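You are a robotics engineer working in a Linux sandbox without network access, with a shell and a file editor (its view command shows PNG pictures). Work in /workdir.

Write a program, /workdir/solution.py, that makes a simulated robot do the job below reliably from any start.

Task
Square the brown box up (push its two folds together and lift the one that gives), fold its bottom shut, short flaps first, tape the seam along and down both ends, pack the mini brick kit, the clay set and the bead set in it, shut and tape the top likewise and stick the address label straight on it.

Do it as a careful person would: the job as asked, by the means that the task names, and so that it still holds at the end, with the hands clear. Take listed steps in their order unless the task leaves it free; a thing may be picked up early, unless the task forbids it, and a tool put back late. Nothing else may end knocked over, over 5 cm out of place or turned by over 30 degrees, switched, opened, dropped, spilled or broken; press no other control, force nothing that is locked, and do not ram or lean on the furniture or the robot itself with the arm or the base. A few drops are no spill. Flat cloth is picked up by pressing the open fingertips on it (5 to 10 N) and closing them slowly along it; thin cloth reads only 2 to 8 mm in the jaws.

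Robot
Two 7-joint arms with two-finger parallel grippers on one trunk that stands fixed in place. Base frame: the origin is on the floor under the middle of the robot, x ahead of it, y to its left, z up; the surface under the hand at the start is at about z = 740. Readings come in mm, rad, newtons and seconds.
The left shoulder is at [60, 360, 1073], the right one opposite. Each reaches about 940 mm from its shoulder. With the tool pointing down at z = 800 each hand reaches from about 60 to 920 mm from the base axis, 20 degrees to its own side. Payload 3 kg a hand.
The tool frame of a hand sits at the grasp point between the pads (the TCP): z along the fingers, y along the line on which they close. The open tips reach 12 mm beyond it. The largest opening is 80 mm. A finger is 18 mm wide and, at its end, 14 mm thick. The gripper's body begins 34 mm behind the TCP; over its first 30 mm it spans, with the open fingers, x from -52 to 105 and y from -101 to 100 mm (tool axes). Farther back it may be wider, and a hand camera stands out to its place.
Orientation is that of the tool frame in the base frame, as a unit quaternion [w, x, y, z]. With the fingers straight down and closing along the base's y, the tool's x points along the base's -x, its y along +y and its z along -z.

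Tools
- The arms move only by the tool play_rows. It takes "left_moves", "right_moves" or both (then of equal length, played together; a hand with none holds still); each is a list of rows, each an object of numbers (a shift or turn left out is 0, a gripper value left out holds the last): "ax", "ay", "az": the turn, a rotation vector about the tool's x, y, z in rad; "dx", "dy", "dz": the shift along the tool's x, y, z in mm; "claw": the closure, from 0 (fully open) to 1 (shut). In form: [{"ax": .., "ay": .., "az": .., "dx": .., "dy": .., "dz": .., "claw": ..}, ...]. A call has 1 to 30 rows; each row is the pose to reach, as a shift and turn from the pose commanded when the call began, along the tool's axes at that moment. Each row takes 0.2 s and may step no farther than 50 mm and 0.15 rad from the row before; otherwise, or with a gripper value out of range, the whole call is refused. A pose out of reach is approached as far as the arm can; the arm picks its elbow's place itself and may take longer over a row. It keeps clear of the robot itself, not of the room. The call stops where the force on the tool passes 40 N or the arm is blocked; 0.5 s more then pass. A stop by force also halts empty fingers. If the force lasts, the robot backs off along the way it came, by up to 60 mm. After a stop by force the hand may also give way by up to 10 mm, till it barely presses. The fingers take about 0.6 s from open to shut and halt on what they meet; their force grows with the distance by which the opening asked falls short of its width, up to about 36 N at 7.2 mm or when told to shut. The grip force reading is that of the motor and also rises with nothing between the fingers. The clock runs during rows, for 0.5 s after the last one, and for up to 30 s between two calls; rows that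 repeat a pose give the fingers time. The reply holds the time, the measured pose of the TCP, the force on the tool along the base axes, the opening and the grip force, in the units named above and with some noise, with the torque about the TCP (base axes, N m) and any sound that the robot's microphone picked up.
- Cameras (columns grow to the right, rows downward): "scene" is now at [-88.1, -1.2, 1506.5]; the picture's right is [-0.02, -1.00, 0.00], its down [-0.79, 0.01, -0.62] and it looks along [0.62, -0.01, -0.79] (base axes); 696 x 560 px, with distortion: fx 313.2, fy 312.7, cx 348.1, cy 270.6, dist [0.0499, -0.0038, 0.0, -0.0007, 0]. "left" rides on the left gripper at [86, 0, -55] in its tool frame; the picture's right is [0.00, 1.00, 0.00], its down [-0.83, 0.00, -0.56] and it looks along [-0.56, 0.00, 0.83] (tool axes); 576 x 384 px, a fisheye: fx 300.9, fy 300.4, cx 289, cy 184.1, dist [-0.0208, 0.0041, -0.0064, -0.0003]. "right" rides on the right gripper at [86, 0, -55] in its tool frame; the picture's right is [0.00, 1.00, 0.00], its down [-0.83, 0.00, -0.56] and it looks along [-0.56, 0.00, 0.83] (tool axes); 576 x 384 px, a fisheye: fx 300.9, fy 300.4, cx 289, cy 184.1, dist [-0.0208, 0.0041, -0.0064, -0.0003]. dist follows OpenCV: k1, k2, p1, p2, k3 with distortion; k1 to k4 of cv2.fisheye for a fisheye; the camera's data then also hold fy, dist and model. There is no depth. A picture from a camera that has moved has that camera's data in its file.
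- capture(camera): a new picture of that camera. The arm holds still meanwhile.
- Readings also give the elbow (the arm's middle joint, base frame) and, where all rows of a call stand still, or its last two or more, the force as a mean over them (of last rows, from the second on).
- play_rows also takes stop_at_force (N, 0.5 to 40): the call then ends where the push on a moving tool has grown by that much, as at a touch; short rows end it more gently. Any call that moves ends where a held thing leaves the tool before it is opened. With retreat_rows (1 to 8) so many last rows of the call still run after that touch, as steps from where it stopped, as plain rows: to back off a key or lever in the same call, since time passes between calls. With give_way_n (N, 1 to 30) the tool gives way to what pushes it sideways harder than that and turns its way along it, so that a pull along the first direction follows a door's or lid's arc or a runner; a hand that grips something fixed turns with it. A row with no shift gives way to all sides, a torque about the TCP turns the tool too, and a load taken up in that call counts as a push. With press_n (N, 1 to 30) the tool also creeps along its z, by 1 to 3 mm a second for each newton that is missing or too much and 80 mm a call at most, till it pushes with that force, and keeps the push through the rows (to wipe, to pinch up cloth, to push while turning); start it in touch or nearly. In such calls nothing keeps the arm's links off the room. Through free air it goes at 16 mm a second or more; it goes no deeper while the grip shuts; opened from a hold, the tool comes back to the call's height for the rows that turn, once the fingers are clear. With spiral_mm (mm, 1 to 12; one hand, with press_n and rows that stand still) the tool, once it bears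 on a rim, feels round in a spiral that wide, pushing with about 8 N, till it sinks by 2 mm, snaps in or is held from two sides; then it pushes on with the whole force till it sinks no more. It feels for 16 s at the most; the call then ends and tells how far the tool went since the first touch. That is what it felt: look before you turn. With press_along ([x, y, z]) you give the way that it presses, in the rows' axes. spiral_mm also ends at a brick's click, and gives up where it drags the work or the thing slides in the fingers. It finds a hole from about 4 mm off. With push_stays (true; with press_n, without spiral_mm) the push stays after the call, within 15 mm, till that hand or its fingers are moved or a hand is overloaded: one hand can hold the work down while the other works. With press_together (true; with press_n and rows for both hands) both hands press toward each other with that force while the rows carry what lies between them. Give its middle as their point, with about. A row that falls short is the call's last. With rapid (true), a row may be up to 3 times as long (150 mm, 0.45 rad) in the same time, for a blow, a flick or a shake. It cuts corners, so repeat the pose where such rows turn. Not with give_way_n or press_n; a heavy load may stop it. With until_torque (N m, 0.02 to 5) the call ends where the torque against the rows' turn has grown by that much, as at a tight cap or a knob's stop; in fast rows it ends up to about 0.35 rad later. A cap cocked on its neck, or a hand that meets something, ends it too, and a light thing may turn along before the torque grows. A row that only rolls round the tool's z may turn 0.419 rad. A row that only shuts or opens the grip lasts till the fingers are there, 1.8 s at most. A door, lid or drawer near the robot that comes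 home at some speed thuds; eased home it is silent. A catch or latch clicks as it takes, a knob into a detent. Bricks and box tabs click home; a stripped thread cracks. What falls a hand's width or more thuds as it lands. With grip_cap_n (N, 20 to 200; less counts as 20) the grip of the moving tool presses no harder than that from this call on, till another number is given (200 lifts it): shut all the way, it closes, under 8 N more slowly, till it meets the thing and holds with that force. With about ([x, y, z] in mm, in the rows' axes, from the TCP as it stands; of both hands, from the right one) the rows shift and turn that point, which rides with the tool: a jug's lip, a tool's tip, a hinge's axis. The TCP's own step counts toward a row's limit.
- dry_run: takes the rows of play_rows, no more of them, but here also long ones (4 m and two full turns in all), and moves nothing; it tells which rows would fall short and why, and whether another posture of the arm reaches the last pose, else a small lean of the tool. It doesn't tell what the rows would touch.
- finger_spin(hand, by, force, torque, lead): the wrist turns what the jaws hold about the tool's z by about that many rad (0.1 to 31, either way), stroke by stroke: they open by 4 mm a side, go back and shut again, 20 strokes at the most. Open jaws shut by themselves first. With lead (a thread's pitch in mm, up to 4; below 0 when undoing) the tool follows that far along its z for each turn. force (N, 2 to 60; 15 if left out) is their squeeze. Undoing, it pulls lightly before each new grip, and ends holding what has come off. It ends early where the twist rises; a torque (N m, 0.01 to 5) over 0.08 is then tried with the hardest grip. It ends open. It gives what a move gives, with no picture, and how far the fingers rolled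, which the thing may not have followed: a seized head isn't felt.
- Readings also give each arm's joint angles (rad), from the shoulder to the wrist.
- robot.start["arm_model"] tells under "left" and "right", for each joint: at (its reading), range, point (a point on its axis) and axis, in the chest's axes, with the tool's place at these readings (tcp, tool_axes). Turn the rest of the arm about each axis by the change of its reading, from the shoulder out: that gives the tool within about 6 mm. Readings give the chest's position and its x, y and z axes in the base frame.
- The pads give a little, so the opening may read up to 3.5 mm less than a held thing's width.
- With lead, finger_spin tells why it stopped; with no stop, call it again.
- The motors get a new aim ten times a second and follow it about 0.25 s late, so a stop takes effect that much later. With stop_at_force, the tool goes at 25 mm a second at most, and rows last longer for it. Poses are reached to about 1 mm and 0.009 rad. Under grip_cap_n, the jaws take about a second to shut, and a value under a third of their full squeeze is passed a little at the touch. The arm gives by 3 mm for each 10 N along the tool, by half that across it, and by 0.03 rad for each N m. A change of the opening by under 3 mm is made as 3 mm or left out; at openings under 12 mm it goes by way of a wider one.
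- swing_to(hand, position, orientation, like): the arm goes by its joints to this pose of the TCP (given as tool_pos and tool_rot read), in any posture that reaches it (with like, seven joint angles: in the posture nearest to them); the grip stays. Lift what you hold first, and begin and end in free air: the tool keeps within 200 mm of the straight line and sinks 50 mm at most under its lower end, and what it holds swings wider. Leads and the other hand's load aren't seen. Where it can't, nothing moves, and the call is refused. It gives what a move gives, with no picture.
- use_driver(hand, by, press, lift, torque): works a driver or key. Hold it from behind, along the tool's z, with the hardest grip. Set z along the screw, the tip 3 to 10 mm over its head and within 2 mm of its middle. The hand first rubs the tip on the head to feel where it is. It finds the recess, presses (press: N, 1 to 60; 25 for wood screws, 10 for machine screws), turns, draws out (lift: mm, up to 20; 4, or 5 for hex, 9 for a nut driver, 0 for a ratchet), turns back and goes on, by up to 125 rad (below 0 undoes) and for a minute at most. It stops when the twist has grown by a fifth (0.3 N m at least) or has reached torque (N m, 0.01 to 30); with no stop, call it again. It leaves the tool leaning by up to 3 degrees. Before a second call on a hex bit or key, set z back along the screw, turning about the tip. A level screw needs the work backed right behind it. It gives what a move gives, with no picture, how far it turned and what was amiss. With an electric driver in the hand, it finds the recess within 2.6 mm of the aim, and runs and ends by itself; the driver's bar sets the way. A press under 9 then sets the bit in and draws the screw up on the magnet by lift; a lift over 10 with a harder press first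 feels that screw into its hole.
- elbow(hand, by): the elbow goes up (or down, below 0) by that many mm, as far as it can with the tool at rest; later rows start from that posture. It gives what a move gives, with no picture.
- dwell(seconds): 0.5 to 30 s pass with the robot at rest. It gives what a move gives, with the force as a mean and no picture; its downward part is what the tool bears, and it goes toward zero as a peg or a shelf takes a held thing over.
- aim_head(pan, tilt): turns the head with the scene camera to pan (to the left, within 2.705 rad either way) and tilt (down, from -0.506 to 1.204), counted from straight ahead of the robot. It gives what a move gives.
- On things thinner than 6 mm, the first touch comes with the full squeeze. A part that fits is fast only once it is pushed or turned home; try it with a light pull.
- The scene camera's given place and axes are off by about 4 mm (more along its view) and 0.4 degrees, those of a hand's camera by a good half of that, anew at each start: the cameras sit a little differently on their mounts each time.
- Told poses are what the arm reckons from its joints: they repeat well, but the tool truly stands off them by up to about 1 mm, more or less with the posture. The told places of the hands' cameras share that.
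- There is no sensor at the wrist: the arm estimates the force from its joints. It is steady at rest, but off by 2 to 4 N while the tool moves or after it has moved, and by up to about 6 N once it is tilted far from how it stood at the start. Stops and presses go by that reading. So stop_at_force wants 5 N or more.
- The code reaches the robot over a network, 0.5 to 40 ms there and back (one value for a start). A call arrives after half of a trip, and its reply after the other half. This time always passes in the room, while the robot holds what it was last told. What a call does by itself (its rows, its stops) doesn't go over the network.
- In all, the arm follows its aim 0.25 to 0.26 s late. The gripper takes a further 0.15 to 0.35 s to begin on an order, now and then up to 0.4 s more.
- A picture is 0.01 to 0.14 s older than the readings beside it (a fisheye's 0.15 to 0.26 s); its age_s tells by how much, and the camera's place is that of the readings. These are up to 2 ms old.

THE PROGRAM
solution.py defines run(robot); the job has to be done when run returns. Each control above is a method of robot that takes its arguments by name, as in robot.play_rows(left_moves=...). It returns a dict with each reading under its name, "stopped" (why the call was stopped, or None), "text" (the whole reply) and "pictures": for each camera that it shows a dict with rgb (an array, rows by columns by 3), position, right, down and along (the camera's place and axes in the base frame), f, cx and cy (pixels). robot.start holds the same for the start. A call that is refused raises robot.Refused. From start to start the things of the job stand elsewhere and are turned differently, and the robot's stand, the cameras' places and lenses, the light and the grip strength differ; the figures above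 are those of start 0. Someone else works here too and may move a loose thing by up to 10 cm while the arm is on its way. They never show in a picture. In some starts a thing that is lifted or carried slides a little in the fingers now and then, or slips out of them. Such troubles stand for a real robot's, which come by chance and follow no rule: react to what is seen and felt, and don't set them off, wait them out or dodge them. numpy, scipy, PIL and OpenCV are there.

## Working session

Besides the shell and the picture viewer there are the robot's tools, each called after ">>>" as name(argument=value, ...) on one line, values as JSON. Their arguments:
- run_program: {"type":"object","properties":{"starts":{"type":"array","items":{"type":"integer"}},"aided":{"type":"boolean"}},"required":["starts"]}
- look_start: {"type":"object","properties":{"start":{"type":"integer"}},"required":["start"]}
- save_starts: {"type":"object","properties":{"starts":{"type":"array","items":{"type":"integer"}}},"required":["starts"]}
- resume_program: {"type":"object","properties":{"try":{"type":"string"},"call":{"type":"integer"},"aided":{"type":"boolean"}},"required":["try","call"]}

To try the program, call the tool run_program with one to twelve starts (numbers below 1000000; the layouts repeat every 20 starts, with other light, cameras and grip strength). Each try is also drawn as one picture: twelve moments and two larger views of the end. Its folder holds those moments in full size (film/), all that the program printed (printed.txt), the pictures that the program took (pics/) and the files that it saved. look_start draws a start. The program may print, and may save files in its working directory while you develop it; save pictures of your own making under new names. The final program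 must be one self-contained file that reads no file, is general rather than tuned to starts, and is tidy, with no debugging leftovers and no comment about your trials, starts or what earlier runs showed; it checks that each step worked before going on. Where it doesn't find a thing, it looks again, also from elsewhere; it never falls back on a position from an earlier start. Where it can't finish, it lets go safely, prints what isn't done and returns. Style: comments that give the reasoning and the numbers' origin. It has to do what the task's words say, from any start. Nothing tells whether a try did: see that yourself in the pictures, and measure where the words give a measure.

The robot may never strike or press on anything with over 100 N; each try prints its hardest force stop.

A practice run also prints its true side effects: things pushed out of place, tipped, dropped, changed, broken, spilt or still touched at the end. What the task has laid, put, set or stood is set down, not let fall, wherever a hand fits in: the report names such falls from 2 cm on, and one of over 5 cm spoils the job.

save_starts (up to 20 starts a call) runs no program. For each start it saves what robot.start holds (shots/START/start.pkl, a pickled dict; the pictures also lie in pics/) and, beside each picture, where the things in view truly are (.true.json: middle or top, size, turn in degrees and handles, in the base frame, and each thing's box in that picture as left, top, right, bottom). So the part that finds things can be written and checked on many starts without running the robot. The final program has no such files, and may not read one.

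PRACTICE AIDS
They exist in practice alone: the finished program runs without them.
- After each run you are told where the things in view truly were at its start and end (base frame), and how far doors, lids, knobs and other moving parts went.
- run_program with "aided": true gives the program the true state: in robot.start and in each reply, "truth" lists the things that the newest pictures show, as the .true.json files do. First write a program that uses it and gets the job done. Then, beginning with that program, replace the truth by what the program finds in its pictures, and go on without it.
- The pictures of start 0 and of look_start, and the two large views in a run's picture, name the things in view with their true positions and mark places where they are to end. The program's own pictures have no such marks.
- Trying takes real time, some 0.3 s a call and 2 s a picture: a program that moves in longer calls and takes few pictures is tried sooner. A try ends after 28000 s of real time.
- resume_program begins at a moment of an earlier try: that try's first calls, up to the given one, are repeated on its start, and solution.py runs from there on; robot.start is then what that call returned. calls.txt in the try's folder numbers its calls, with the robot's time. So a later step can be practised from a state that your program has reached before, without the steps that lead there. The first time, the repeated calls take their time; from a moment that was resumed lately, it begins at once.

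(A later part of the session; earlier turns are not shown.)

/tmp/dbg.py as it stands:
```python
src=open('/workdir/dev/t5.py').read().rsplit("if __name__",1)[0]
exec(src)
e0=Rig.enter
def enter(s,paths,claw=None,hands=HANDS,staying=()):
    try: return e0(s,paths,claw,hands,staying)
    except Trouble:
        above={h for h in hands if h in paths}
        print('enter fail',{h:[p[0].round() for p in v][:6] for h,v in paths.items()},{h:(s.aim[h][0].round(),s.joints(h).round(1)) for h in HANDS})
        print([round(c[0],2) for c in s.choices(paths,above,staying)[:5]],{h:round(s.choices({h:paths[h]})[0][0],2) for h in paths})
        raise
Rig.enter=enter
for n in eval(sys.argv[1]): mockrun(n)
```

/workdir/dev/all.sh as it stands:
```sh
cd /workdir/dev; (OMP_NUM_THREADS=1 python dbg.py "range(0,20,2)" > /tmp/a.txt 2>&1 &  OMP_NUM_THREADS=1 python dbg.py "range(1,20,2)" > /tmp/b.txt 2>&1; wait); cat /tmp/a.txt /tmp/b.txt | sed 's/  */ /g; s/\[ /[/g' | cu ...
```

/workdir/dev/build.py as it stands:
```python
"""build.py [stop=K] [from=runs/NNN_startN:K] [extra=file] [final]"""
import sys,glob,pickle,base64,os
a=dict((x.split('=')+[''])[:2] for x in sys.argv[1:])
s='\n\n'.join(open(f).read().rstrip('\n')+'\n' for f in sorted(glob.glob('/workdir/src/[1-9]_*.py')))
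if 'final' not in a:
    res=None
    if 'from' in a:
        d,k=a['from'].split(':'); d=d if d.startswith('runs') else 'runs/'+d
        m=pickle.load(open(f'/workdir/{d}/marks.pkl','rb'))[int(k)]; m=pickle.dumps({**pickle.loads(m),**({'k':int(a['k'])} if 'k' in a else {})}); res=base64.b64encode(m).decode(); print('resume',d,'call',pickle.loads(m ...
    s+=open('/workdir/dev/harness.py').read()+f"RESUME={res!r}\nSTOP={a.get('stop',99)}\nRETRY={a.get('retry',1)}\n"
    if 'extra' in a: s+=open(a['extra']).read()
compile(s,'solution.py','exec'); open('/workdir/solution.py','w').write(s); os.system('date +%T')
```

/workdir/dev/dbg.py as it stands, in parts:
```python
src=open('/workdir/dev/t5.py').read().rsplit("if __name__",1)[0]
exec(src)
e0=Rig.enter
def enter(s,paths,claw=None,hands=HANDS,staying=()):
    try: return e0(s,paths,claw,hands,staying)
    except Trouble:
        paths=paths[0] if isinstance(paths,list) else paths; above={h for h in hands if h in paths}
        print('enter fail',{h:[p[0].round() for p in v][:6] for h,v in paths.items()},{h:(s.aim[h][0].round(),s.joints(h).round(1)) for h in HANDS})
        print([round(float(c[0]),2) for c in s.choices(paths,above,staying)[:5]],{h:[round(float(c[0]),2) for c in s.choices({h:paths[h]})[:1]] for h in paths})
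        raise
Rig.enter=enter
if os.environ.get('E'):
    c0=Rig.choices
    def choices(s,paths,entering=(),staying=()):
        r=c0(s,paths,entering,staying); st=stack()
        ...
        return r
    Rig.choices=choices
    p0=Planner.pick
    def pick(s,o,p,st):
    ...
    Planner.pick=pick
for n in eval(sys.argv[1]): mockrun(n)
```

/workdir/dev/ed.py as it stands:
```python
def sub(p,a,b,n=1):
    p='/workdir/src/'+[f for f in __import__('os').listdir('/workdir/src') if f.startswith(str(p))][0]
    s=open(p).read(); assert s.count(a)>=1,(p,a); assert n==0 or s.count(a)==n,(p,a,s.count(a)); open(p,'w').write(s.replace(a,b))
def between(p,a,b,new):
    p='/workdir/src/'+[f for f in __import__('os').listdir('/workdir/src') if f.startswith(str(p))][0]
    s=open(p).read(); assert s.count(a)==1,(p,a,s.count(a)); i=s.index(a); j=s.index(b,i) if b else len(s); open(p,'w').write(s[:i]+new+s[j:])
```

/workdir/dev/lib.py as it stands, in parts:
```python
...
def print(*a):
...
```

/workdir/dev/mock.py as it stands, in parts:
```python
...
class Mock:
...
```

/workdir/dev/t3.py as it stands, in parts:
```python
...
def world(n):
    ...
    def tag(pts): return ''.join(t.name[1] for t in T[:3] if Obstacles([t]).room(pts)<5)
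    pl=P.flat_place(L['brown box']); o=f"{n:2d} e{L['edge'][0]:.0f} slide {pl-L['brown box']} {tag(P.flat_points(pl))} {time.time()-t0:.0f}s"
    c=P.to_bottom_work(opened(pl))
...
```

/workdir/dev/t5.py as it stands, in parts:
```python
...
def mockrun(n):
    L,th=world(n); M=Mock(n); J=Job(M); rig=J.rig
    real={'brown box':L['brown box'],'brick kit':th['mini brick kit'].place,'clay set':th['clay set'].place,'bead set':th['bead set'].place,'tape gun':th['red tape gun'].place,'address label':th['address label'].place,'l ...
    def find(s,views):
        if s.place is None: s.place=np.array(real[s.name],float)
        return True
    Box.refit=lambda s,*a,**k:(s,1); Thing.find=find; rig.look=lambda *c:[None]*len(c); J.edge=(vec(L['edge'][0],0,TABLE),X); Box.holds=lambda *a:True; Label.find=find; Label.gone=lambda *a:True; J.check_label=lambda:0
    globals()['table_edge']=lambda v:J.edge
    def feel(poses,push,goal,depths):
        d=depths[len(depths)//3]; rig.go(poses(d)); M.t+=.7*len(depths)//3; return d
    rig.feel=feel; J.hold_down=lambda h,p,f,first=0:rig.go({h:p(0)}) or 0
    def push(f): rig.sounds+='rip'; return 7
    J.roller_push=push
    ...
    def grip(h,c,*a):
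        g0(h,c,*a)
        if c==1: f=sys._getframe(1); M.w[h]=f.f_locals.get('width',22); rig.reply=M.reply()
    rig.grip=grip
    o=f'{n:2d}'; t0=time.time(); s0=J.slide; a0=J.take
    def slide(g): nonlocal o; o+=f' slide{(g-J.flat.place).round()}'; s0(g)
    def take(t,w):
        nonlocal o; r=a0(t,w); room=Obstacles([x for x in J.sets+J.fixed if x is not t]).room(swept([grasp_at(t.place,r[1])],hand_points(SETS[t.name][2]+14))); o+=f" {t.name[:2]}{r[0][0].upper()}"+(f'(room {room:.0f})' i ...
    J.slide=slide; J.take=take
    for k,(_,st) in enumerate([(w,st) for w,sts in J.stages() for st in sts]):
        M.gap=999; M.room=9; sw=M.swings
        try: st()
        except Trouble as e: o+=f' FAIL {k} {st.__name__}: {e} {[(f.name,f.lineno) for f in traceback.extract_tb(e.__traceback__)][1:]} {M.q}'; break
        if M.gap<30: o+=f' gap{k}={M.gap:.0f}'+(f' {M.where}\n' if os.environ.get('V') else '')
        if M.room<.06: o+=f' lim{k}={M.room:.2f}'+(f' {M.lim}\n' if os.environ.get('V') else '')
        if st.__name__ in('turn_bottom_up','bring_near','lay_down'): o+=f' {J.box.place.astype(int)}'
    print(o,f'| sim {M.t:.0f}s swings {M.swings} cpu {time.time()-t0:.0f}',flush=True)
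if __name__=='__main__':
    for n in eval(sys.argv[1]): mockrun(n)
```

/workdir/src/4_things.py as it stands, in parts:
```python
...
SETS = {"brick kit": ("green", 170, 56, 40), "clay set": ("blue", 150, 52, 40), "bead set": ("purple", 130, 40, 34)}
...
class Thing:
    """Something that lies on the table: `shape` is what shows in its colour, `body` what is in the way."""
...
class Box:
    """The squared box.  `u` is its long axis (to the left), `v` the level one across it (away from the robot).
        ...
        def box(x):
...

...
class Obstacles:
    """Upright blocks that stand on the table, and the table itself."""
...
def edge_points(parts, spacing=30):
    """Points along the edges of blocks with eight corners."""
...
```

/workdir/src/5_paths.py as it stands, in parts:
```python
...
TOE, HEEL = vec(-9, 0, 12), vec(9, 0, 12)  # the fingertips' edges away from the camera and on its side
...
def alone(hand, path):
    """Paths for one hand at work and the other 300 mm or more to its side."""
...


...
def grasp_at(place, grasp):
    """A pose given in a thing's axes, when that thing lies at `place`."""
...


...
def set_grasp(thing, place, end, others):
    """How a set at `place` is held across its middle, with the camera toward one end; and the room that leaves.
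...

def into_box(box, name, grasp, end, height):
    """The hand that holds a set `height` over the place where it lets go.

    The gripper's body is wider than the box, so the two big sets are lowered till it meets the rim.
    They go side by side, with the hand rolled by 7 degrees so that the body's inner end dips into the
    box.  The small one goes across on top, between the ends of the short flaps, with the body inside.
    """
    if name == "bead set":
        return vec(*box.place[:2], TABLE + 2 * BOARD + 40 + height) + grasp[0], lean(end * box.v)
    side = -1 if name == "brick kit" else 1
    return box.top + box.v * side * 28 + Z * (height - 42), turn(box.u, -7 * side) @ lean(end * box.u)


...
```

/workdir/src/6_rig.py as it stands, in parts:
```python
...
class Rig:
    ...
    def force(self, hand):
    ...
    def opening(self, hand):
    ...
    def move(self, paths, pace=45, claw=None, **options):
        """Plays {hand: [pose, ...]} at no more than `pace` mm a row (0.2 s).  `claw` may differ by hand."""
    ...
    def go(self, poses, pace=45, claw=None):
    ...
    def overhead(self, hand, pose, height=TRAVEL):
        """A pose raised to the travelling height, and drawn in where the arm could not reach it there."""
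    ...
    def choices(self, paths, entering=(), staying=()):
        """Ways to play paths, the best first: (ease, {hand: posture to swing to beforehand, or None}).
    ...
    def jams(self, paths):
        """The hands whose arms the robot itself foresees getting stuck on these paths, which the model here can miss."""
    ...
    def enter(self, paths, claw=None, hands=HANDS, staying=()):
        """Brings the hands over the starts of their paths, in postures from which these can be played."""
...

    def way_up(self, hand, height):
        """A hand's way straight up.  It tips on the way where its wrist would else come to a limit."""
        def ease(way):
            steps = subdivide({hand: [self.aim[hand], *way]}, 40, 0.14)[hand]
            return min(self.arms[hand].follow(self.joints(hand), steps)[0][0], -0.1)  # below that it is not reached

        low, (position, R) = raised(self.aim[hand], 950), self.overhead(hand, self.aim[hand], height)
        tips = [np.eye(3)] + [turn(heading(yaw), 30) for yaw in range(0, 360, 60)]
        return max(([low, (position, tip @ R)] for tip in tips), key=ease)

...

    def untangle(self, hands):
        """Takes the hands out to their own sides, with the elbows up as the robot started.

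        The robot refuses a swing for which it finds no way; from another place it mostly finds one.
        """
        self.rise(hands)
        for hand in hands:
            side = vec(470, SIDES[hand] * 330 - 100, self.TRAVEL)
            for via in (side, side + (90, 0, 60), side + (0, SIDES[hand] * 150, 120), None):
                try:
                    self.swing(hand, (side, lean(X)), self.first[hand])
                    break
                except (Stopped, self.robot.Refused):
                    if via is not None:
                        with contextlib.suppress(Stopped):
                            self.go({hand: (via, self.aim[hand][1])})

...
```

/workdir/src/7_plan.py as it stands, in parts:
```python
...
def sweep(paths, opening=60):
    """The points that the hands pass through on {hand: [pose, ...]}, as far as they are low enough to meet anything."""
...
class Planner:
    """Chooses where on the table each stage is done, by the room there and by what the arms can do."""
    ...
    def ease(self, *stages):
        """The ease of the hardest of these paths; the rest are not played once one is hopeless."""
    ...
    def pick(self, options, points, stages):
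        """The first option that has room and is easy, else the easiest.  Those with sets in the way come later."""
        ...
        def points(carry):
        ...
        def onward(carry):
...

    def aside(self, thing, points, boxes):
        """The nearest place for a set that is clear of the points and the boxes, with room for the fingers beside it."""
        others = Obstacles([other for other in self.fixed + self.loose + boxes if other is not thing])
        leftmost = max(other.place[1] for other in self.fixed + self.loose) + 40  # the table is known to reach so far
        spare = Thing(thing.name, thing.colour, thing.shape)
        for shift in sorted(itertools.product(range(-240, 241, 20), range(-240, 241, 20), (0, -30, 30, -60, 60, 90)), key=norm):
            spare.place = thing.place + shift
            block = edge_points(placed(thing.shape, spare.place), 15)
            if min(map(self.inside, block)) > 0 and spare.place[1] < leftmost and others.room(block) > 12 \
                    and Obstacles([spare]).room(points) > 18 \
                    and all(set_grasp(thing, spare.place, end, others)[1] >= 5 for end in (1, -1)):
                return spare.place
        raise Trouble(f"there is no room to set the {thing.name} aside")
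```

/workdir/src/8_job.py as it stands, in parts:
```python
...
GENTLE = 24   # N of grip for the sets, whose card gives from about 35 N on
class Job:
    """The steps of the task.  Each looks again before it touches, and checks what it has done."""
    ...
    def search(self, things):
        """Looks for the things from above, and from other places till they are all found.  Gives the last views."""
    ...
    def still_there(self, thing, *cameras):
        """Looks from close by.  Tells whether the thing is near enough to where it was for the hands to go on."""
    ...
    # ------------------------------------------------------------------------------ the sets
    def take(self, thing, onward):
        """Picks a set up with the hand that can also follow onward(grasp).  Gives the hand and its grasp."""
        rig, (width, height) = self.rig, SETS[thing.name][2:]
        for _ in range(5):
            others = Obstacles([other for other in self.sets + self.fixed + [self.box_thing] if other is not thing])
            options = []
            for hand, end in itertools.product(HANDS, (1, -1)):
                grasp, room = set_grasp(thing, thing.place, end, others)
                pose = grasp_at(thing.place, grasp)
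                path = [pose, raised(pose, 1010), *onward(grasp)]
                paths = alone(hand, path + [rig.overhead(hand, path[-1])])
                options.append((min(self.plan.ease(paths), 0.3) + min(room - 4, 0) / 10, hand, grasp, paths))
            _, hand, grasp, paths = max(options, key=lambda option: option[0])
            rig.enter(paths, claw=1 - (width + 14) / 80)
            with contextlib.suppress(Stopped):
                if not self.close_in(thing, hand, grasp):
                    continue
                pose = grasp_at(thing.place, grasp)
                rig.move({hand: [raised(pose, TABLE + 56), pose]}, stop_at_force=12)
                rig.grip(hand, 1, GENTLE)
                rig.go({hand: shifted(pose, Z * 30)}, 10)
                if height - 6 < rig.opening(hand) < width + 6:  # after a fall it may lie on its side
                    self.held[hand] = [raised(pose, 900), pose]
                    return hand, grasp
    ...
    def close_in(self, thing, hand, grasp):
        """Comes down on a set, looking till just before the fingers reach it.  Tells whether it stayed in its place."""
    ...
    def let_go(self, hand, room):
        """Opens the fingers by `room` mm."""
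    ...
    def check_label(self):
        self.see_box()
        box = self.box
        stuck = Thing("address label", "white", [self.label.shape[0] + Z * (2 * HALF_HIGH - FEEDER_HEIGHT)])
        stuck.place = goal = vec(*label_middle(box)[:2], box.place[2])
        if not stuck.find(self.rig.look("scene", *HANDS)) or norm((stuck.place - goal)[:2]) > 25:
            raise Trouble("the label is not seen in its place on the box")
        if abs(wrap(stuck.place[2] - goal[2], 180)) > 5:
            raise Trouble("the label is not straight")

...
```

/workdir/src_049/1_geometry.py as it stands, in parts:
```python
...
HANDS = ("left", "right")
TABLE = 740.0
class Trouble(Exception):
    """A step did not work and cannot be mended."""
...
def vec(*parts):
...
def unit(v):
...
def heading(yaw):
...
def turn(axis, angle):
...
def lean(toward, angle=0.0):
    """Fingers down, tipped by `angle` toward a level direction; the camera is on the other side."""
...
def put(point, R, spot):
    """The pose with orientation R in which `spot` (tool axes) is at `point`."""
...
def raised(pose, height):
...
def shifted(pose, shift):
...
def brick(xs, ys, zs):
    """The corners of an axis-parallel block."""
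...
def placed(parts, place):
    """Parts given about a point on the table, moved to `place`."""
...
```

```bash
cd /workdir; cp -r src src_055; PYTHONPATH=dev python - <<'E'
from ed import *
# rise
between(6,'    def way_up(self','    def untangle(self','''    def ways_up(self, hand):
        """Other ways up than the straight one: out from the shoulder, for an arm that is folded tight, and tipping."""
        low, (position, R) = raised(self.aim[hand], 950), self.overhead(hand, self.aim[hand], 1040)
        out = unit((position - self.arms[hand].points[1]) * (1, 1, 0))
        tips = [np.eye(3)] + [turn(heading(yaw), 30) for yaw in range(0, 360, 60)]
        return [[shifted(low, out * far / 2), (position + out * far, tip @ R)] for tip in tips for far in (0, 80, 160)]

    def rise(self, hands):
        """Lifts the hands to the travelling height; less where the arms would jam, but clear of the standing box."""
        if all(self.aim[hand][0][2] > self.TRAVEL - 1 for hand in hands):
            return
        for height in (self.TRAVEL, 1080, 1040, 1000):
            paths = {hand: [raised(self.aim[hand], 950), self.overhead(hand, self.aim[hand], height)] for hand in hands}
            if self.choices(paths, staying=hands)[0][0] > 0:
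                break
        with contextlib.suppress(Stopped):
            self.move(paths)
        for hand in hands:
            if self.aim[hand][0][2] < 980:
                ways = self.ways_up(hand)
                self.move({hand: next((way for way in ways if not self.jams({hand: way})), ways[0])})

''')
# drag
sub(5,'''def into_box(box''','''def on_set(thing, place, along, R):
    """Fingertips on the top of a set at `place`, so far along it from its middle."""
    return put(vec(place[0], place[1], TABLE + SETS[thing.name][3]) + heading(place[2]) * along, R, TOE)


def into_box(box''')
sub(7,'''    def aside(self, thing, points, boxes):''','''    def on_table(self, points):
        """The table is known to reach as far to the left as the things on it."""
        leftmost = max(thing.place[1] for thing in self.fixed + self.loose) + 40
        return min(map(self.inside, points)) > 0 and points[:, 1].mean() < leftmost

    def aside(self, thing, points, boxes):''')
sub(7,'''        leftmost = max(other.place[1] for other in self.fixed + self.loose) + 40  # the table is known to reach so far
''','')
sub(7,'''            if min(map(self.inside, block)) > 0 and spare.place[1] < leftmost and others.room(block) > 12 \\
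                    and Obstacles([spare]).room(points) > 18 \\
''','''            if self.on_table(block) and others.room(block) > 12 and Obstacles([spare]).room(points) > 18 \\
''')
s=open('src/7_plan.py').read().rstrip('\n')+'''

    def grasp(self, thing, place, onward):
        """The best way to pick up a set at `place` and follow onward(grasp): (score, hand, grasp, paths).

        The score is below 0 where the hand has no room or the arm no posture.
        """
        others, options = Obstacles(self.fixed), []
        for hand, end in itertools.product(HANDS, (1, -1)):
            grasp, room = set_grasp(thing, place, end, others)
            pose = grasp_at(place, grasp)
            path = [pose, raised(pose, 1010), *onward(grasp)]
            paths = alone(hand, path + [self.rig.overhead(hand, path[-1])])
            options.append((min(self.ease(paths), 0.3, 0.3 * room / self.ROOM), hand, grasp, paths))
        return max(options, key=lambda option: option[0])

    def freer_place(self, thing, onward):
        """The nearest place, a straight slide away, where a set can be picked up with ease; or None."""
        others, shoulders = Obstacles(self.fixed), [arm.points[1][:2] for arm in self.rig.arms.values()]

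        def block(place):
            return edge_points(placed(thing.shape, place), 15)

        least = min(others.room(block(thing.place)), self.ROOM) - 1
        for shift in sorted(itertools.product(range(-160, 161, 20), range(-160, 161, 20), [0]), key=norm)[5:]:
            place = thing.place + shift
            if cdist([place[:2]], shoulders).min() < 780 and self.on_table(block(place)) \\
                    and all(others.room(block(between)) > least for between in np.linspace(thing.place, place, 9)) \\
                    and max(set_grasp(thing, place, end, others)[1] for end in (1, -1)) >= self.ROOM \\
                    and self.grasp(thing, place, onward)[0] > self.EASY:
                return place
        return None

    def fingertips(self, thing, goal):
        """How a hand can bear on a set all the way to `goal`: (hand, along, orientation).  Leaning, it reaches farther."""
        def path(option):
            hand, *spot = option
            poses = [on_set(thing, place, *spot) for place in (thing.place, goal)]
            return alone(hand, [shifted(poses[0], Z * 90), *poses, shifted(poses[1], Z * 90)])

        end = SETS[thing.name][1] / 2 - 25
        options = ((hand, along, lean(heading(yaw), -tip)) for along in (0, end, -end) for tip in (10, 40, 25)
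                   for yaw in (180, 135, 225, 90, 270, 45, 315, 0) for hand in HANDS)
        return self.pick(options, lambda option: sweep(path(option), 8), lambda option: [path(option)])
'''
open('src/7_plan.py','w').write(s)
between(8,'    def take(self, thing, onward)','''            with contextlib.suppress(Stopped):
                if not self.close_in''','''    def take(self, thing, onward):
        """Picks a set up with the hand that can also follow onward(grasp).  Gives the hand and its grasp."""
        rig, (width, height), bumped = self.rig, SETS[thing.name][2:], False
        others = [other for other in self.sets + self.fixed + [self.box_thing] if other is not thing]
        plan = Planner(rig, self.edge, self.gun, others, [thing])
        for _ in range(7):
            score, hand, grasp, paths = plan.grasp(thing, thing.place, onward)
            goal, bumped = plan.freer_place(thing, onward) if score < 0 or bumped else None, False
            if goal is not None:
                self.drag(thing, goal, *plan.fingertips(thing, goal))
                continue
            rig.enter(paths, claw=1 - (width + 14) / 80)
''')
E
sed -n '/def take(self, thing/,/def close_in/p' src/8_job.py
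```

```text
    def take(self, thing, onward):
        """Picks a set up with the hand that can also follow onward(grasp).  Gives the hand and its grasp."""
        rig, (width, height), bumped = self.rig, SETS[thing.name][2:], False
        others = [other for other in self.sets + self.fixed + [self.box_thing] if other is not thing]
        plan = Planner(rig, self.edge, self.gun, others, [thing])
        for _ in range(7):
            score, hand, grasp, paths = plan.grasp(thing, thing.place, onward)
            goal, bumped = plan.freer_place(thing, onward) if score < 0 or bumped else None, False
            if goal is not None:
                self.drag(thing, goal, *plan.fingertips(thing, goal))
                continue
            rig.enter(paths, claw=1 - (width + 14) / 80)
            with contextlib.suppress(Stopped):
                if not self.close_in(thing, hand, grasp):
                    continue
                pose = grasp_at(thing.place, grasp)
                rig.move({hand: [raised(pose, TABLE + 56), pose]}, stop_at_force=12)
                rig.grip(hand, 1, GENTLE)
                rig.go({hand: shifted(pose, Z * 30)}, 10)
                if height - 6 < rig.opening(hand) < width + 6:  # after a fall it may lie on its side
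                    self.held[hand] = [raised(pose, 900), pose]
                    return hand, grasp
                if rig.opening(hand) > 8:
                    rig.go({hand: pose}, 10)
                    self.let_go(hand, 14)
            rig.go({hand: shifted(rig.aim[hand], Z * 75)})
            self.search([thing])
        raise Trouble(f"the {thing.name} could not be picked up")

    def close_in(self, thing, hand, grasp):
```

```bash
cd /workdir; PYTHONPATH=dev python - <<'E'
from ed import *
between(8,'''            with contextlib.suppress(Stopped):
                if not self.close_in''','''    def close_in(self''','''            try:
                if not self.close_in(thing, hand, grasp):
                    continue
                pose = grasp_at(thing.place, grasp)
                rig.move({hand: [raised(pose, TABLE + 56), pose]}, stop_at_force=12)
                rig.grip(hand, 1, GENTLE)
                rig.go({hand: shifted(pose, Z * 30)}, 10)
                if height - 6 < rig.opening(hand) < width + 6:  # after a fall it may lie on its side
                    self.held[hand] = [raised(pose, 900), pose]
                    return hand, grasp
                if rig.opening(hand) > 8:
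                    rig.go({hand: pose}, 10)
                    self.let_go(hand, 14)
            except Stopped:
                bumped = rig.opening(hand) > width + 6
            rig.go({hand: shifted(rig.aim[hand], Z * 75)})
            self.search([thing])
        raise Trouble(f"the {thing.name} could not be picked up")

    def drag(self, thing, goal, hand, *spot):
        """Slides a set that is hemmed in or too far off, under the fingertips of one hand."""
        rig = self.rig

        def over(height, place=None):
            return {hand: shifted(on_set(thing, thing.place if place is None else place, *spot), Z * height)}

        rig.enter(alone(hand, [over(90)[hand], over(0)[hand], over(0, goal)[hand]]), 0.9)
        rig.go(over(90))
        if not self.still_there(thing, "scene", hand):
            return
        rig.go(over(10), 25)
        height = rig.feel(over, lambda: rig.force(hand)[2], 6, np.arange(4, -8, -1.5))
        if height is not None:
            rig.go(over(height, goal), 8)
            thing.place = goal
        rig.go(over(90), 25)
        self.search([thing])

''')
E
cat > /tmp/g.py <<'E'
import sys,os
sys.argv=['x','[]']
exec(open('/workdir/dev/dbg.py').read())
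def case(n,name,place,gone=()):
    L,th=world(n); M=Mock(n); J=Job(M); rig=J.rig
    real={'brick kit':th['mini brick kit'].place,'clay set':th['clay set'].place,'bead set':th['bead set'].place}
    for t in J.sets: t.place=np.array(real[t.name],float)
    J.gun.place=th['red tape gun'].place; J.label.place=th['address label'].place; J.leaflet.place=th['box leaflet'].place; J.edge=(vec(L['edge'][0],0,TABLE),X)
    J.box=Box((430,-150,68),0,[90,90,90,90,0,0,-87,-87]); J.sets=[t for t in J.sets if t.name not in gone]
    thing=[t for t in J.sets if t.name==name][0]
    thing.place=np.array(place,float) if len(place)==3 else thing.place+(*place,0)
    others = [other for other in J.sets + J.fixed + [J.box_thing] if other is not thing]
    if Obstacles([o for o in others if o.name!='brown box']+[Thing('b',None,[brick((-124,124),(-89,89),(0,100))],place=J.box.place)]).room(edge_points(placed(thing.shape,thing.place),10))<0: return
    plan=Planner(rig,J.edge,J.gun,others,[thing])
    def lowered(grasp, height):
        return min((into_box(J.box, thing.name, grasp, end, height) for end in (1, -1)), key=lambda pose: round(-pose[1][:, 0] @ grasp_at(thing.place, grasp)[1][:, 0], 1))
    onward=lambda grasp: [lowered(grasp, 190), lowered(grasp, 0)]
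    t0=time.time(); s=plan.grasp(thing,thing.place,onward); o=f'{n} {name} {thing.place.round()} score {s[0]:.2f} {s[1]}'
    if s[0]<0 or len(place)==3:
        g=plan.freer_place(thing,onward); o+=f' goal {None if g is None else (g-thing.place).round()}'
        if g is not None:
            try: h,a,R=plan.fingertips(thing,g); o+=f' {h} {a} z{R[:,2].round(2)}'
            except Trouble: o+=' NO TIPS'
        print(o,f'{time.time()-t0:.0f}s',flush=True)
    return s[0]<0
if __name__=='__main__':
    case(2,'clay set',(478,238,91)); case(2,'clay set',(478,238,91),['brick kit']); case(5,'bead set',(862,-21,0),['brick kit','clay set'])
    rng=np.random.default_rng(1); c=[]
    for n in range(20):
        for k,name in enumerate(SETS):
            a=rng.uniform(0,360); c.append(case(n,name,heading(a)[:2]*rng.uniform(60,100),list(SETS)[:k]))
    print(sum(x==True for x in c),sum(x is not None for x in c))
E
cd dev; OMP_NUM_THREADS=1 python /tmp/g.py
```

```text
2 clay set [478. 238.  91.] score -0.14 left goal [  0. -80.   0.] left 0 z[ 0.2 -0.  -1. ] 1s
2 clay set [478. 238.  91.] score -0.14 left goal [-20. -20.   0.] left 0 z[ 0.2 -0.  -1. ] 1s
5 bead set [862. -21.   0.] score -29.03 right goal [-100.    0.    0.] right 0 z[ 0.6 -0.  -0.8] 1s
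0 bead set [ 648. -100.  130.] score -1.87 left goal [ 60. -40.   0.] NO TIPS 2s
2 bead set [ 769. -144.   91.] score -0.47 right goal [-20. -20.   0.] right 0 z[ 0.1  0.1 -1. ] 1s
6 bead set [ 594. -232.  -51.] score -1.87 right goal [ 40. -60.   0.] NO TIPS 2s
8 bead set [ 790.   52. -101.] score -3.31 left goal [-40. -20.   0.] left 0 z[ 0.2 -0.  -1. ] 2s
10 bead set [780. -59. -94.] score -1.36 right goal [-40.   0.   0.] left 0 z[ 0.4 -0.  -0.9] 1s
11 clay set [ 718. -126.  -91.] score -0.04 right goal [ 0. 60.  0.] left 0 z[ 0.2 -0.  -1. ] 1s
13 clay set [646. -88.  62.] score -0.75 left goal [40.  0.  0.] left 50.0 z[ 0.2 -0.  -1. ] 1s
18 bead set [638.  -1. 178.] score -0.18 left goal [-20.  20.   0.] left 0 z[ 0.1  0.1 -1. ] 1s
8 43
```

```bash
cd /workdir; PYTHONPATH=dev python - <<'E'
from ed import *
sub(7,'''        end = SETS[thing.name][1] / 2 - 25
        options = ((hand, along, lean(heading(yaw), -tip)) for along in (0, end, -end) for tip in (10, 40, 25)
                   for yaw in (180, 135, 225, 90, 270, 45, 315, 0) for hand in HANDS)
''','''        end, yaws = SETS[thing.name][1] / 2 - 10, sorted(range(-160, 181, 20), key=abs)
        options = ((hand, along, lean(-heading(yaw), -tip)) for along in (0, end, -end) for yaw in yaws
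                   for tip in (2, 20, 40) for hand in HANDS)
''')
E
cd dev; sed -i 's/default_rng(1)/default_rng(int(os.environ.get("S",1)))/' /tmp/g.py;  (S=2 OMP_NUM_THREADS=1 python /tmp/g.py | tail -n +4 > /tmp/g2.txt & OMP_NUM_THREADS=1 python /tmp/g.py; wait; cat /tmp/g2.txt)
```

```text
2 clay set [478. 238.  91.] score -0.14 left goal [  0. -80.   0.] left 0 z[ 0.  0. -1.] 1s
2 clay set [478. 238.  91.] score -0.14 left goal [-20. -20.   0.] left 0 z[ 0.  0. -1.] 1s
5 bead set [862. -21.   0.] score -29.03 right goal [-100.    0.    0.] right 0 z[ 0.6  0.  -0.8] 1s
0 bead set [ 648. -100.  130.] score -1.87 left goal [ 60. -40.   0.] left 55.0 z[-0.3 -0.6 -0.8] 2s
2 bead set [ 769. -144.   91.] score -0.47 right goal [-20. -20.   0.] right 0 z[ 0.3  0.  -0.9] 1s
6 bead set [ 594. -232.  -51.] score -1.87 right goal [ 40. -60.   0.] right 55.0 z[ 0. -0. -1.] 2s
8 bead set [ 790.   52. -101.] score -3.31 left goal [-40. -20.   0.] left 0 z[ 0.  0. -1.] 2s
10 bead set [780. -59. -94.] score -1.36 right goal [-40.   0.   0.] left 0 z[ 0.3 -0.1 -0.9] 1s
11 clay set [ 718. -126.  -91.] score -0.04 right goal [ 0. 60.  0.] right 0 z[ 0.  0. -1.] 1s
13 clay set [646. -88.  62.] score -0.75 left goal [40.  0.  0.] left 0 z[-0.3 -0.6 -0.8] 1s
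18 bead set [638.  -1. 178.] score -0.18 left goal [-20.  20.   0.] left 0 z[ 0.  0. -1.] 1s
8 43
0 clay set [ 636.  -57. -175.] score -0.41 left goal [40.  0.  0.] left 0 z[-0.1 -0.6 -0.8] 1s
0 bead set [ 605. -223.  130.] score -1.87 right goal [60.  0.  0.] right -55.0 z[ 0.  0. -1.] 2s
1 bead set [ 626. -273. -170.] score -1.04 right goal [ 20. -20.   0.] right 0 z[ 0. -0. -1.] 1s
6 brick kit [ 252.   20. -177.] score -0.43 left goal None 1s
7 bead set [624. -63.   8.] score -0.70 left goal [40.  0.  0.] left 0 z[-0.1 -0.6 -0.8] 1s
9 bead set [646. -52.  91.] score -0.23 left goal [20. 20.  0.] left 0 z[ 0.  0. -1.] 1s
11 clay set [600. -27. -91.] score -0.21 left goal [-20.  20.   0.] left 0 z[ 0.1 -0.6 -0.8] 1s
11 bead set [ 578. -277.  -97.] score -2.29 right goal [  0. -80.   0.] right 55.0 z[ 0.1  0.6 -0.8] 2s
16 bead set [ 588. -224.  125.] score -2.08 left goal [ 80. -20.   0.] right -55.0 z[-0.3  0.2 -0.9] 2s
9 39
```

```bash
cd /workdir; python - <<'E'
s=open('dev/t5.py').read()
s=s.replace("    J.slide=slide; J.take=take","    d0=J.drag\n    def drag(t,g,*a): nonlocal o; o+=f' drag{(g-t.place).round()}'; d0(t,g,*a)\n    J.slide=slide; J.take=take; J.drag=drag")
open('dev/t5.py','w').write(s)
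E
bash dev/all.sh | sed 's/gun\[[^]]*\]//g'
```

```text
 0 [440 -180 68] s FAIL 11 cut_tape: the tape was not laid and cut at the box's end [('cut_tape', 600)] {'left': array([[-0.6, -1. , 1.7, 2.3, 1.3, 0.4, -0. ]]), 'right': array([[-0.5, 0.7, -0.2, 1.7, 0.1, 2.3, -1.9]])} | sim 204s swings 6 cpu 5
 2 clL slide[-15. 30. 0.] [440 -180 68] s FAIL 11 cut_tape: the tape was not laid and cut at the box's end [('cut_tape', 600)] {'left': array([[-0.6, -1.2, 1.7, 2.2, 1.4, 0.5, -0.1]]), 'right': array([[-1.7, 1.5, 1.3, 1.7, -0.2, 2.4, -0.6]])} | sim 239s swings 9 cpu 13
 4 [470 -180 68] s FAIL 11 cut_tape: the tape was not laid and cut at the box's end [('cut_tape', 600)] {'left': array([[-0.3, 1.2, 1.6, 2.2, -2. , 1.4, 1.7]]), 'right': array([[-1.5, 1.4, 1.1, 1.6, -0.2, 2.4, -0.8]])} | sim 208s swings 8 cpu 3
 6 brR [440 -180 68]  FAIL 11 cut_tape: the tape was not laid and cut at the box's end [('cut_tape', 600)] {'left': array([[-0.3, 1.2, 1.7, 2.3, -2. , 1.4, 1.7]]), 'right': array([[-0.7, 0.7, 0.1, 1.7, 0.1, 2.3, -1.7]])} | sim 230s swings 9 cpu 7
 8 brL slide[-30. 0. 8.] [440 -180 68] s FAIL 11 cut_tape: the tape was not laid and cut at the box's end [('cut_tape', 600)] {'left': array([[-0.6, -1.2, 1.7, 2.2, 1.4, 0.5, -0.1]]), 'right': array([[-1.6, 1.3, 1.1, 1.7, -0.2, 2.4, -0.8]])} | sim 243s swings 10 cpu 7
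10 [440 -180 68] s FAIL 11 cut_tape: the tape was not laid and cut at the box's end [('cut_tape', 600)] {'left': array([[-0.6, -1.3, 1.6, 2.2, 1.5, 0.6, -0.1]]), 'right': array([[-1.6, 1.3, 1.2, 1.7, -0.2, 2.4, -0.8]])} | sim 208s swings 7 cpu 5
12 [440 -180 68]  FAIL 11 cut_tape: the tape was not laid and cut at the box's end [('cut_tape', 600)] {'left': array([[-0.3, 1.2, 1.7, 2.3, -2. , 1.4, 1.7]]), 'right': array([[-0.7, 0.7, 0.1, 1.8, 0.1, 2.3, -1.7]])} | sim 208s swings 9 cpu 5
14 [440 -180 68] s FAIL 11 cut_tape: the tape was not laid and cut at the box's end [('cut_tape', 600)] {'left': array([[-0.3, 1.2, 1.6, 2.3, -2. , 1.4, 1.7]]), 'right': array([[-1.6, 1.4, 1.2, 1.7, -0.2, 2.4, -0.8]])} | sim 213s swings 8 cpu 5
16 slide[0. -15. 0.] [440 -180 68] s FAIL 11 cut_tape: the tape was not laid and cut at the box's end [('cut_tape', 600)] {'left': array([[-0.6, -1.2, 1.7, 2.2, 1.4, 0.5, -0.1]]), 'right': array([[-1.6, 1.4, 1.2, 1.7, -0.2, 2.4, -0.7]])} | sim 220s swings 8 cpu 6
18 slide[-30. 15. 16.] [450 -210 68] gap6=20  FAIL 11 cut_tape: the tape was not laid and cut at the box's end [('cut_tape', 600)] {'left': array([[-0.2, 1.2, 1.6, 2.2, -2. , 1.4, 1.7]]), 'right': array([[-0.6, 0.8, 0. , 1.6, 0. , 2.4, -1.8]])} | sim 219s swings 6 cpu 13
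 1 [440 -180 68] s FAIL 11 cut_tape: the tape was not laid and cut at the box's end [('cut_tape', 600)] {'left': array([[-0.6, -1.3, 1.6, 2.2, 1.5, 0.6, -0.1]]), 'right': array([[-1.6, 1.4, 1.2, 1.7, -0.2, 2.4, -0.8]])} | sim 204s swings 6 cpu 5
 3 slide[-15. 0. 0.] [420 -150 68] s FAIL 11 cut_tape: the tape was not laid and cut at the box's end [('cut_tape', 600)] {'left': array([[-0.5, -1.3, 1.6, 2.3, 1.5, 0.6, -0.1]]), 'right': array([[-1.8, 1.5, 1.3, 1.9, -0.2, 2.3, -0.6]])} | sim 222s swings 7 cpu 9
 5 slide[0. 30. 0.] [440 -180 68] s FAIL 11 cut_tape: the tape was not laid and cut at the box's end [('cut_tape', 600)] {'left': array([[-0.3, 1.2, 1.6, 2.3, -2. , 1.4, 1.7]]), 'right': array([[-0.4, 0.8, -0.2, 1.7, 0.1, 2.3, -1.9]])} | sim 222s swings 8 cpu 6
 7 [440 -180 68] s FAIL 11 cut_tape: the tape was not laid and cut at the box's end [('cut_tape', 600)] {'left': array([[-0.6, -1. , 1.7, 2.3, 1.2, 0.4, -0. ]]), 'right': array([[-0.5, 0.7, -0.2, 1.7, 0.1, 2.3, -1.9]])} | sim 204s swings 6 cpu 5
 9 slide[0. -15. 8.] clL slide[0. 0. 8.] [430 -180 68] gap6=30 s FAIL 11 cut_tape: the tape was not laid and cut at the box's end [('cut_tape', 600)] {'left': array([[-0.3, 1.1, 1.7, 2.3, -2. , 1.4, 1.7]]), 'right': array([[1.5, -1.5, -1.9, 1.8, -0.2, 2.4, -0.7]])} | sim 263s swings 11 cpu 17
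11 [440 -180 68] s FAIL 11 cut_tape: the tape was not laid and cut at the box's end [('cut_tape', 600)] {'left': array([[-0.6, -1.2, 1.7, 2.2, 1.4, 0.5, -0.1]]), 'right': array([[-1.6, 1.4, 1.2, 1.7, -0.2, 2.4, -0.8]])} | sim 209s swings 8 cpu 5
13 [440 -180 68] s FAIL 11 cut_tape: the tape was not laid and cut at the box's end [('cut_tape', 600)] {'left': array([[-0.6, -1. , 1.7, 2.3, 1.3, 0.4, -0. ]]), 'right': array([[-1.6, 1.4, 1.2, 1.7, -0.2, 2.4, -0.8]])} | sim 204s swings 6 cpu 5
15 [440 -180 68] s FAIL 11 cut_tape: the tape was not laid and cut at the box's end [('cut_tape', 600)] {'left': array([[-0.3, 1.2, 1.7, 2.3, -2. , 1.4, 1.7]]), 'right': array([[-1.6, 1.4, 1.2, 1.7, -0.2, 2.4, -0.8]])} | sim 214s swings 11 cpu 4
17 slide[-15. -15. 0.] [440 -180 68] s FAIL 11 cut_tape: the tape was not laid and cut at the box's end [('cut_tape', 600)] {'left': array([[-0.3, 1.2, 1.7, 2.3, -2. , 1.4, 1.7]]), 'right': array([[-1.6, 1.4, 1.2, 1.7, -0.2, 2.4, -0.7]])} | sim 227s swings 9 cpu 6
19 [440 -180 68] s FAIL 11 cut_tape: the tape was not laid and cut at the box's end [('cut_tape', 600)] {'left': array([[-0.3, 1.2, 1.7, 2.3, -2. , 1.4, 1.7]]), 'right': array([[-0.4, 0.8, -0.3, 1.7, 0.1, 2.3, -1.9]])} | sim 210s swings 7 cpu 6
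```

```bash
cd /workdir; sed -i "s/rig.sounds+='rip'/rig.sounds+='rip snap'/" dev/t5.py; bash dev/all.sh | sed 's/gun\[[^]]*\]//g'; python dev/build.py
```

```text
 0 [440 -180 68] s [480 -220 90] clL(room 2) beR [430 -150 68] brL clL beR s | sim 623s swings 15 cpu 18
 2 clL slide[-15. 30. 0.] [440 -180 68] s [480 -140 90] [430 -150 68] brR clL beR s | sim 640s swings 29 cpu 23
 4 [470 -180 68] s [500 -240 90] [470 -120 68] brL clL beR  | sim 583s swings 15 cpu 15
 6 brR [440 -180 68]  [460 -200 90] beR [430 -150 68] brR clR beL s | sim 638s swings 24 cpu 19
 8 brL slide[-30. 0. 8.] [440 -180 68] s [480 -180 90] [430 -150 68] brL clL beL s | sim 633s swings 26 cpu 17
10 [440 -180 68] s [480 -180 90] [430 -150 68] brL clL beL(room 3) s | sim 595s swings 21 cpu 15
12 [440 -180 68]  [460 -220 90] brL [430 -150 68] brL clL beR s | sim 609s swings 22 cpu 16
14 [440 -180 68] s [480 -160 90] [430 -150 68] brL clL beL(room 4) s | sim 604s swings 23 cpu 15
16 slide[0. -15. 0.] [440 -180 68] s [460 -180 90] beR [430 -150 68] brL clL beR s | sim 627s swings 21 cpu 17
18 slide[-30. 15. 16.] [450 -210 68] gap6=20  [500 -300 110] [450 -240 54] brR clL beL s | sim 608s swings 22 cpu 62
 1 [440 -180 68] s [480 -140 90] [430 -150 68] brL clL beR s | sim 586s swings 18 cpu 15
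 3 slide[-15. 0. 0.] [420 -150 68] s [480 -160 90] beL [420 -150 68] brR clL beL s | sim 629s swings 22 cpu 26
 5 slide[0. 30. 0.] [440 -180 68] s [460 -180 90] brL [440 -180 61] brL clL drag[-20. -20. 0.] beL s | sim 644s swings 22 cpu 24
 7 [440 -180 68] s [480 -200 90] [430 -150 68] brR clL beL s | sim 586s swings 19 cpu 15
 9 slide[0. -15. 8.] clL slide[0. 0. 8.] [430 -180 68] gap6=30 s [480 -180 90] lim14=0.05 beL [410 -150 68] brR clL beL lim20=0.06 s | sim 682s swings 32 cpu 30
11 [440 -180 68] s [480 -180 90] beR [430 -150 68] brL clL beR s | sim 630s swings 28 cpu 15
13 [440 -180 68] s [480 -180 90] beR [430 -150 68] brL clL beR s | sim 607s swings 21 cpu 15
15 [440 -180 68] s [460 -160 90] drag[0. 40. 0.] beL [430 -150 68] brR drag[-20. -20. 0.] clR beL s | sim 668s swings 31 cpu 17
17 slide[-15. -15. 0.] [440 -180 68] s [480 -180 90] [430 -150 68] brL clL beR s | sim 619s swings 26 cpu 15
19 [440 -180 68] s [480 -180 90] [430 -150 68] brL clL drag[-20. -20. 0.] beR s | sim 612s swings 22 cpu 17
06:06:32
```

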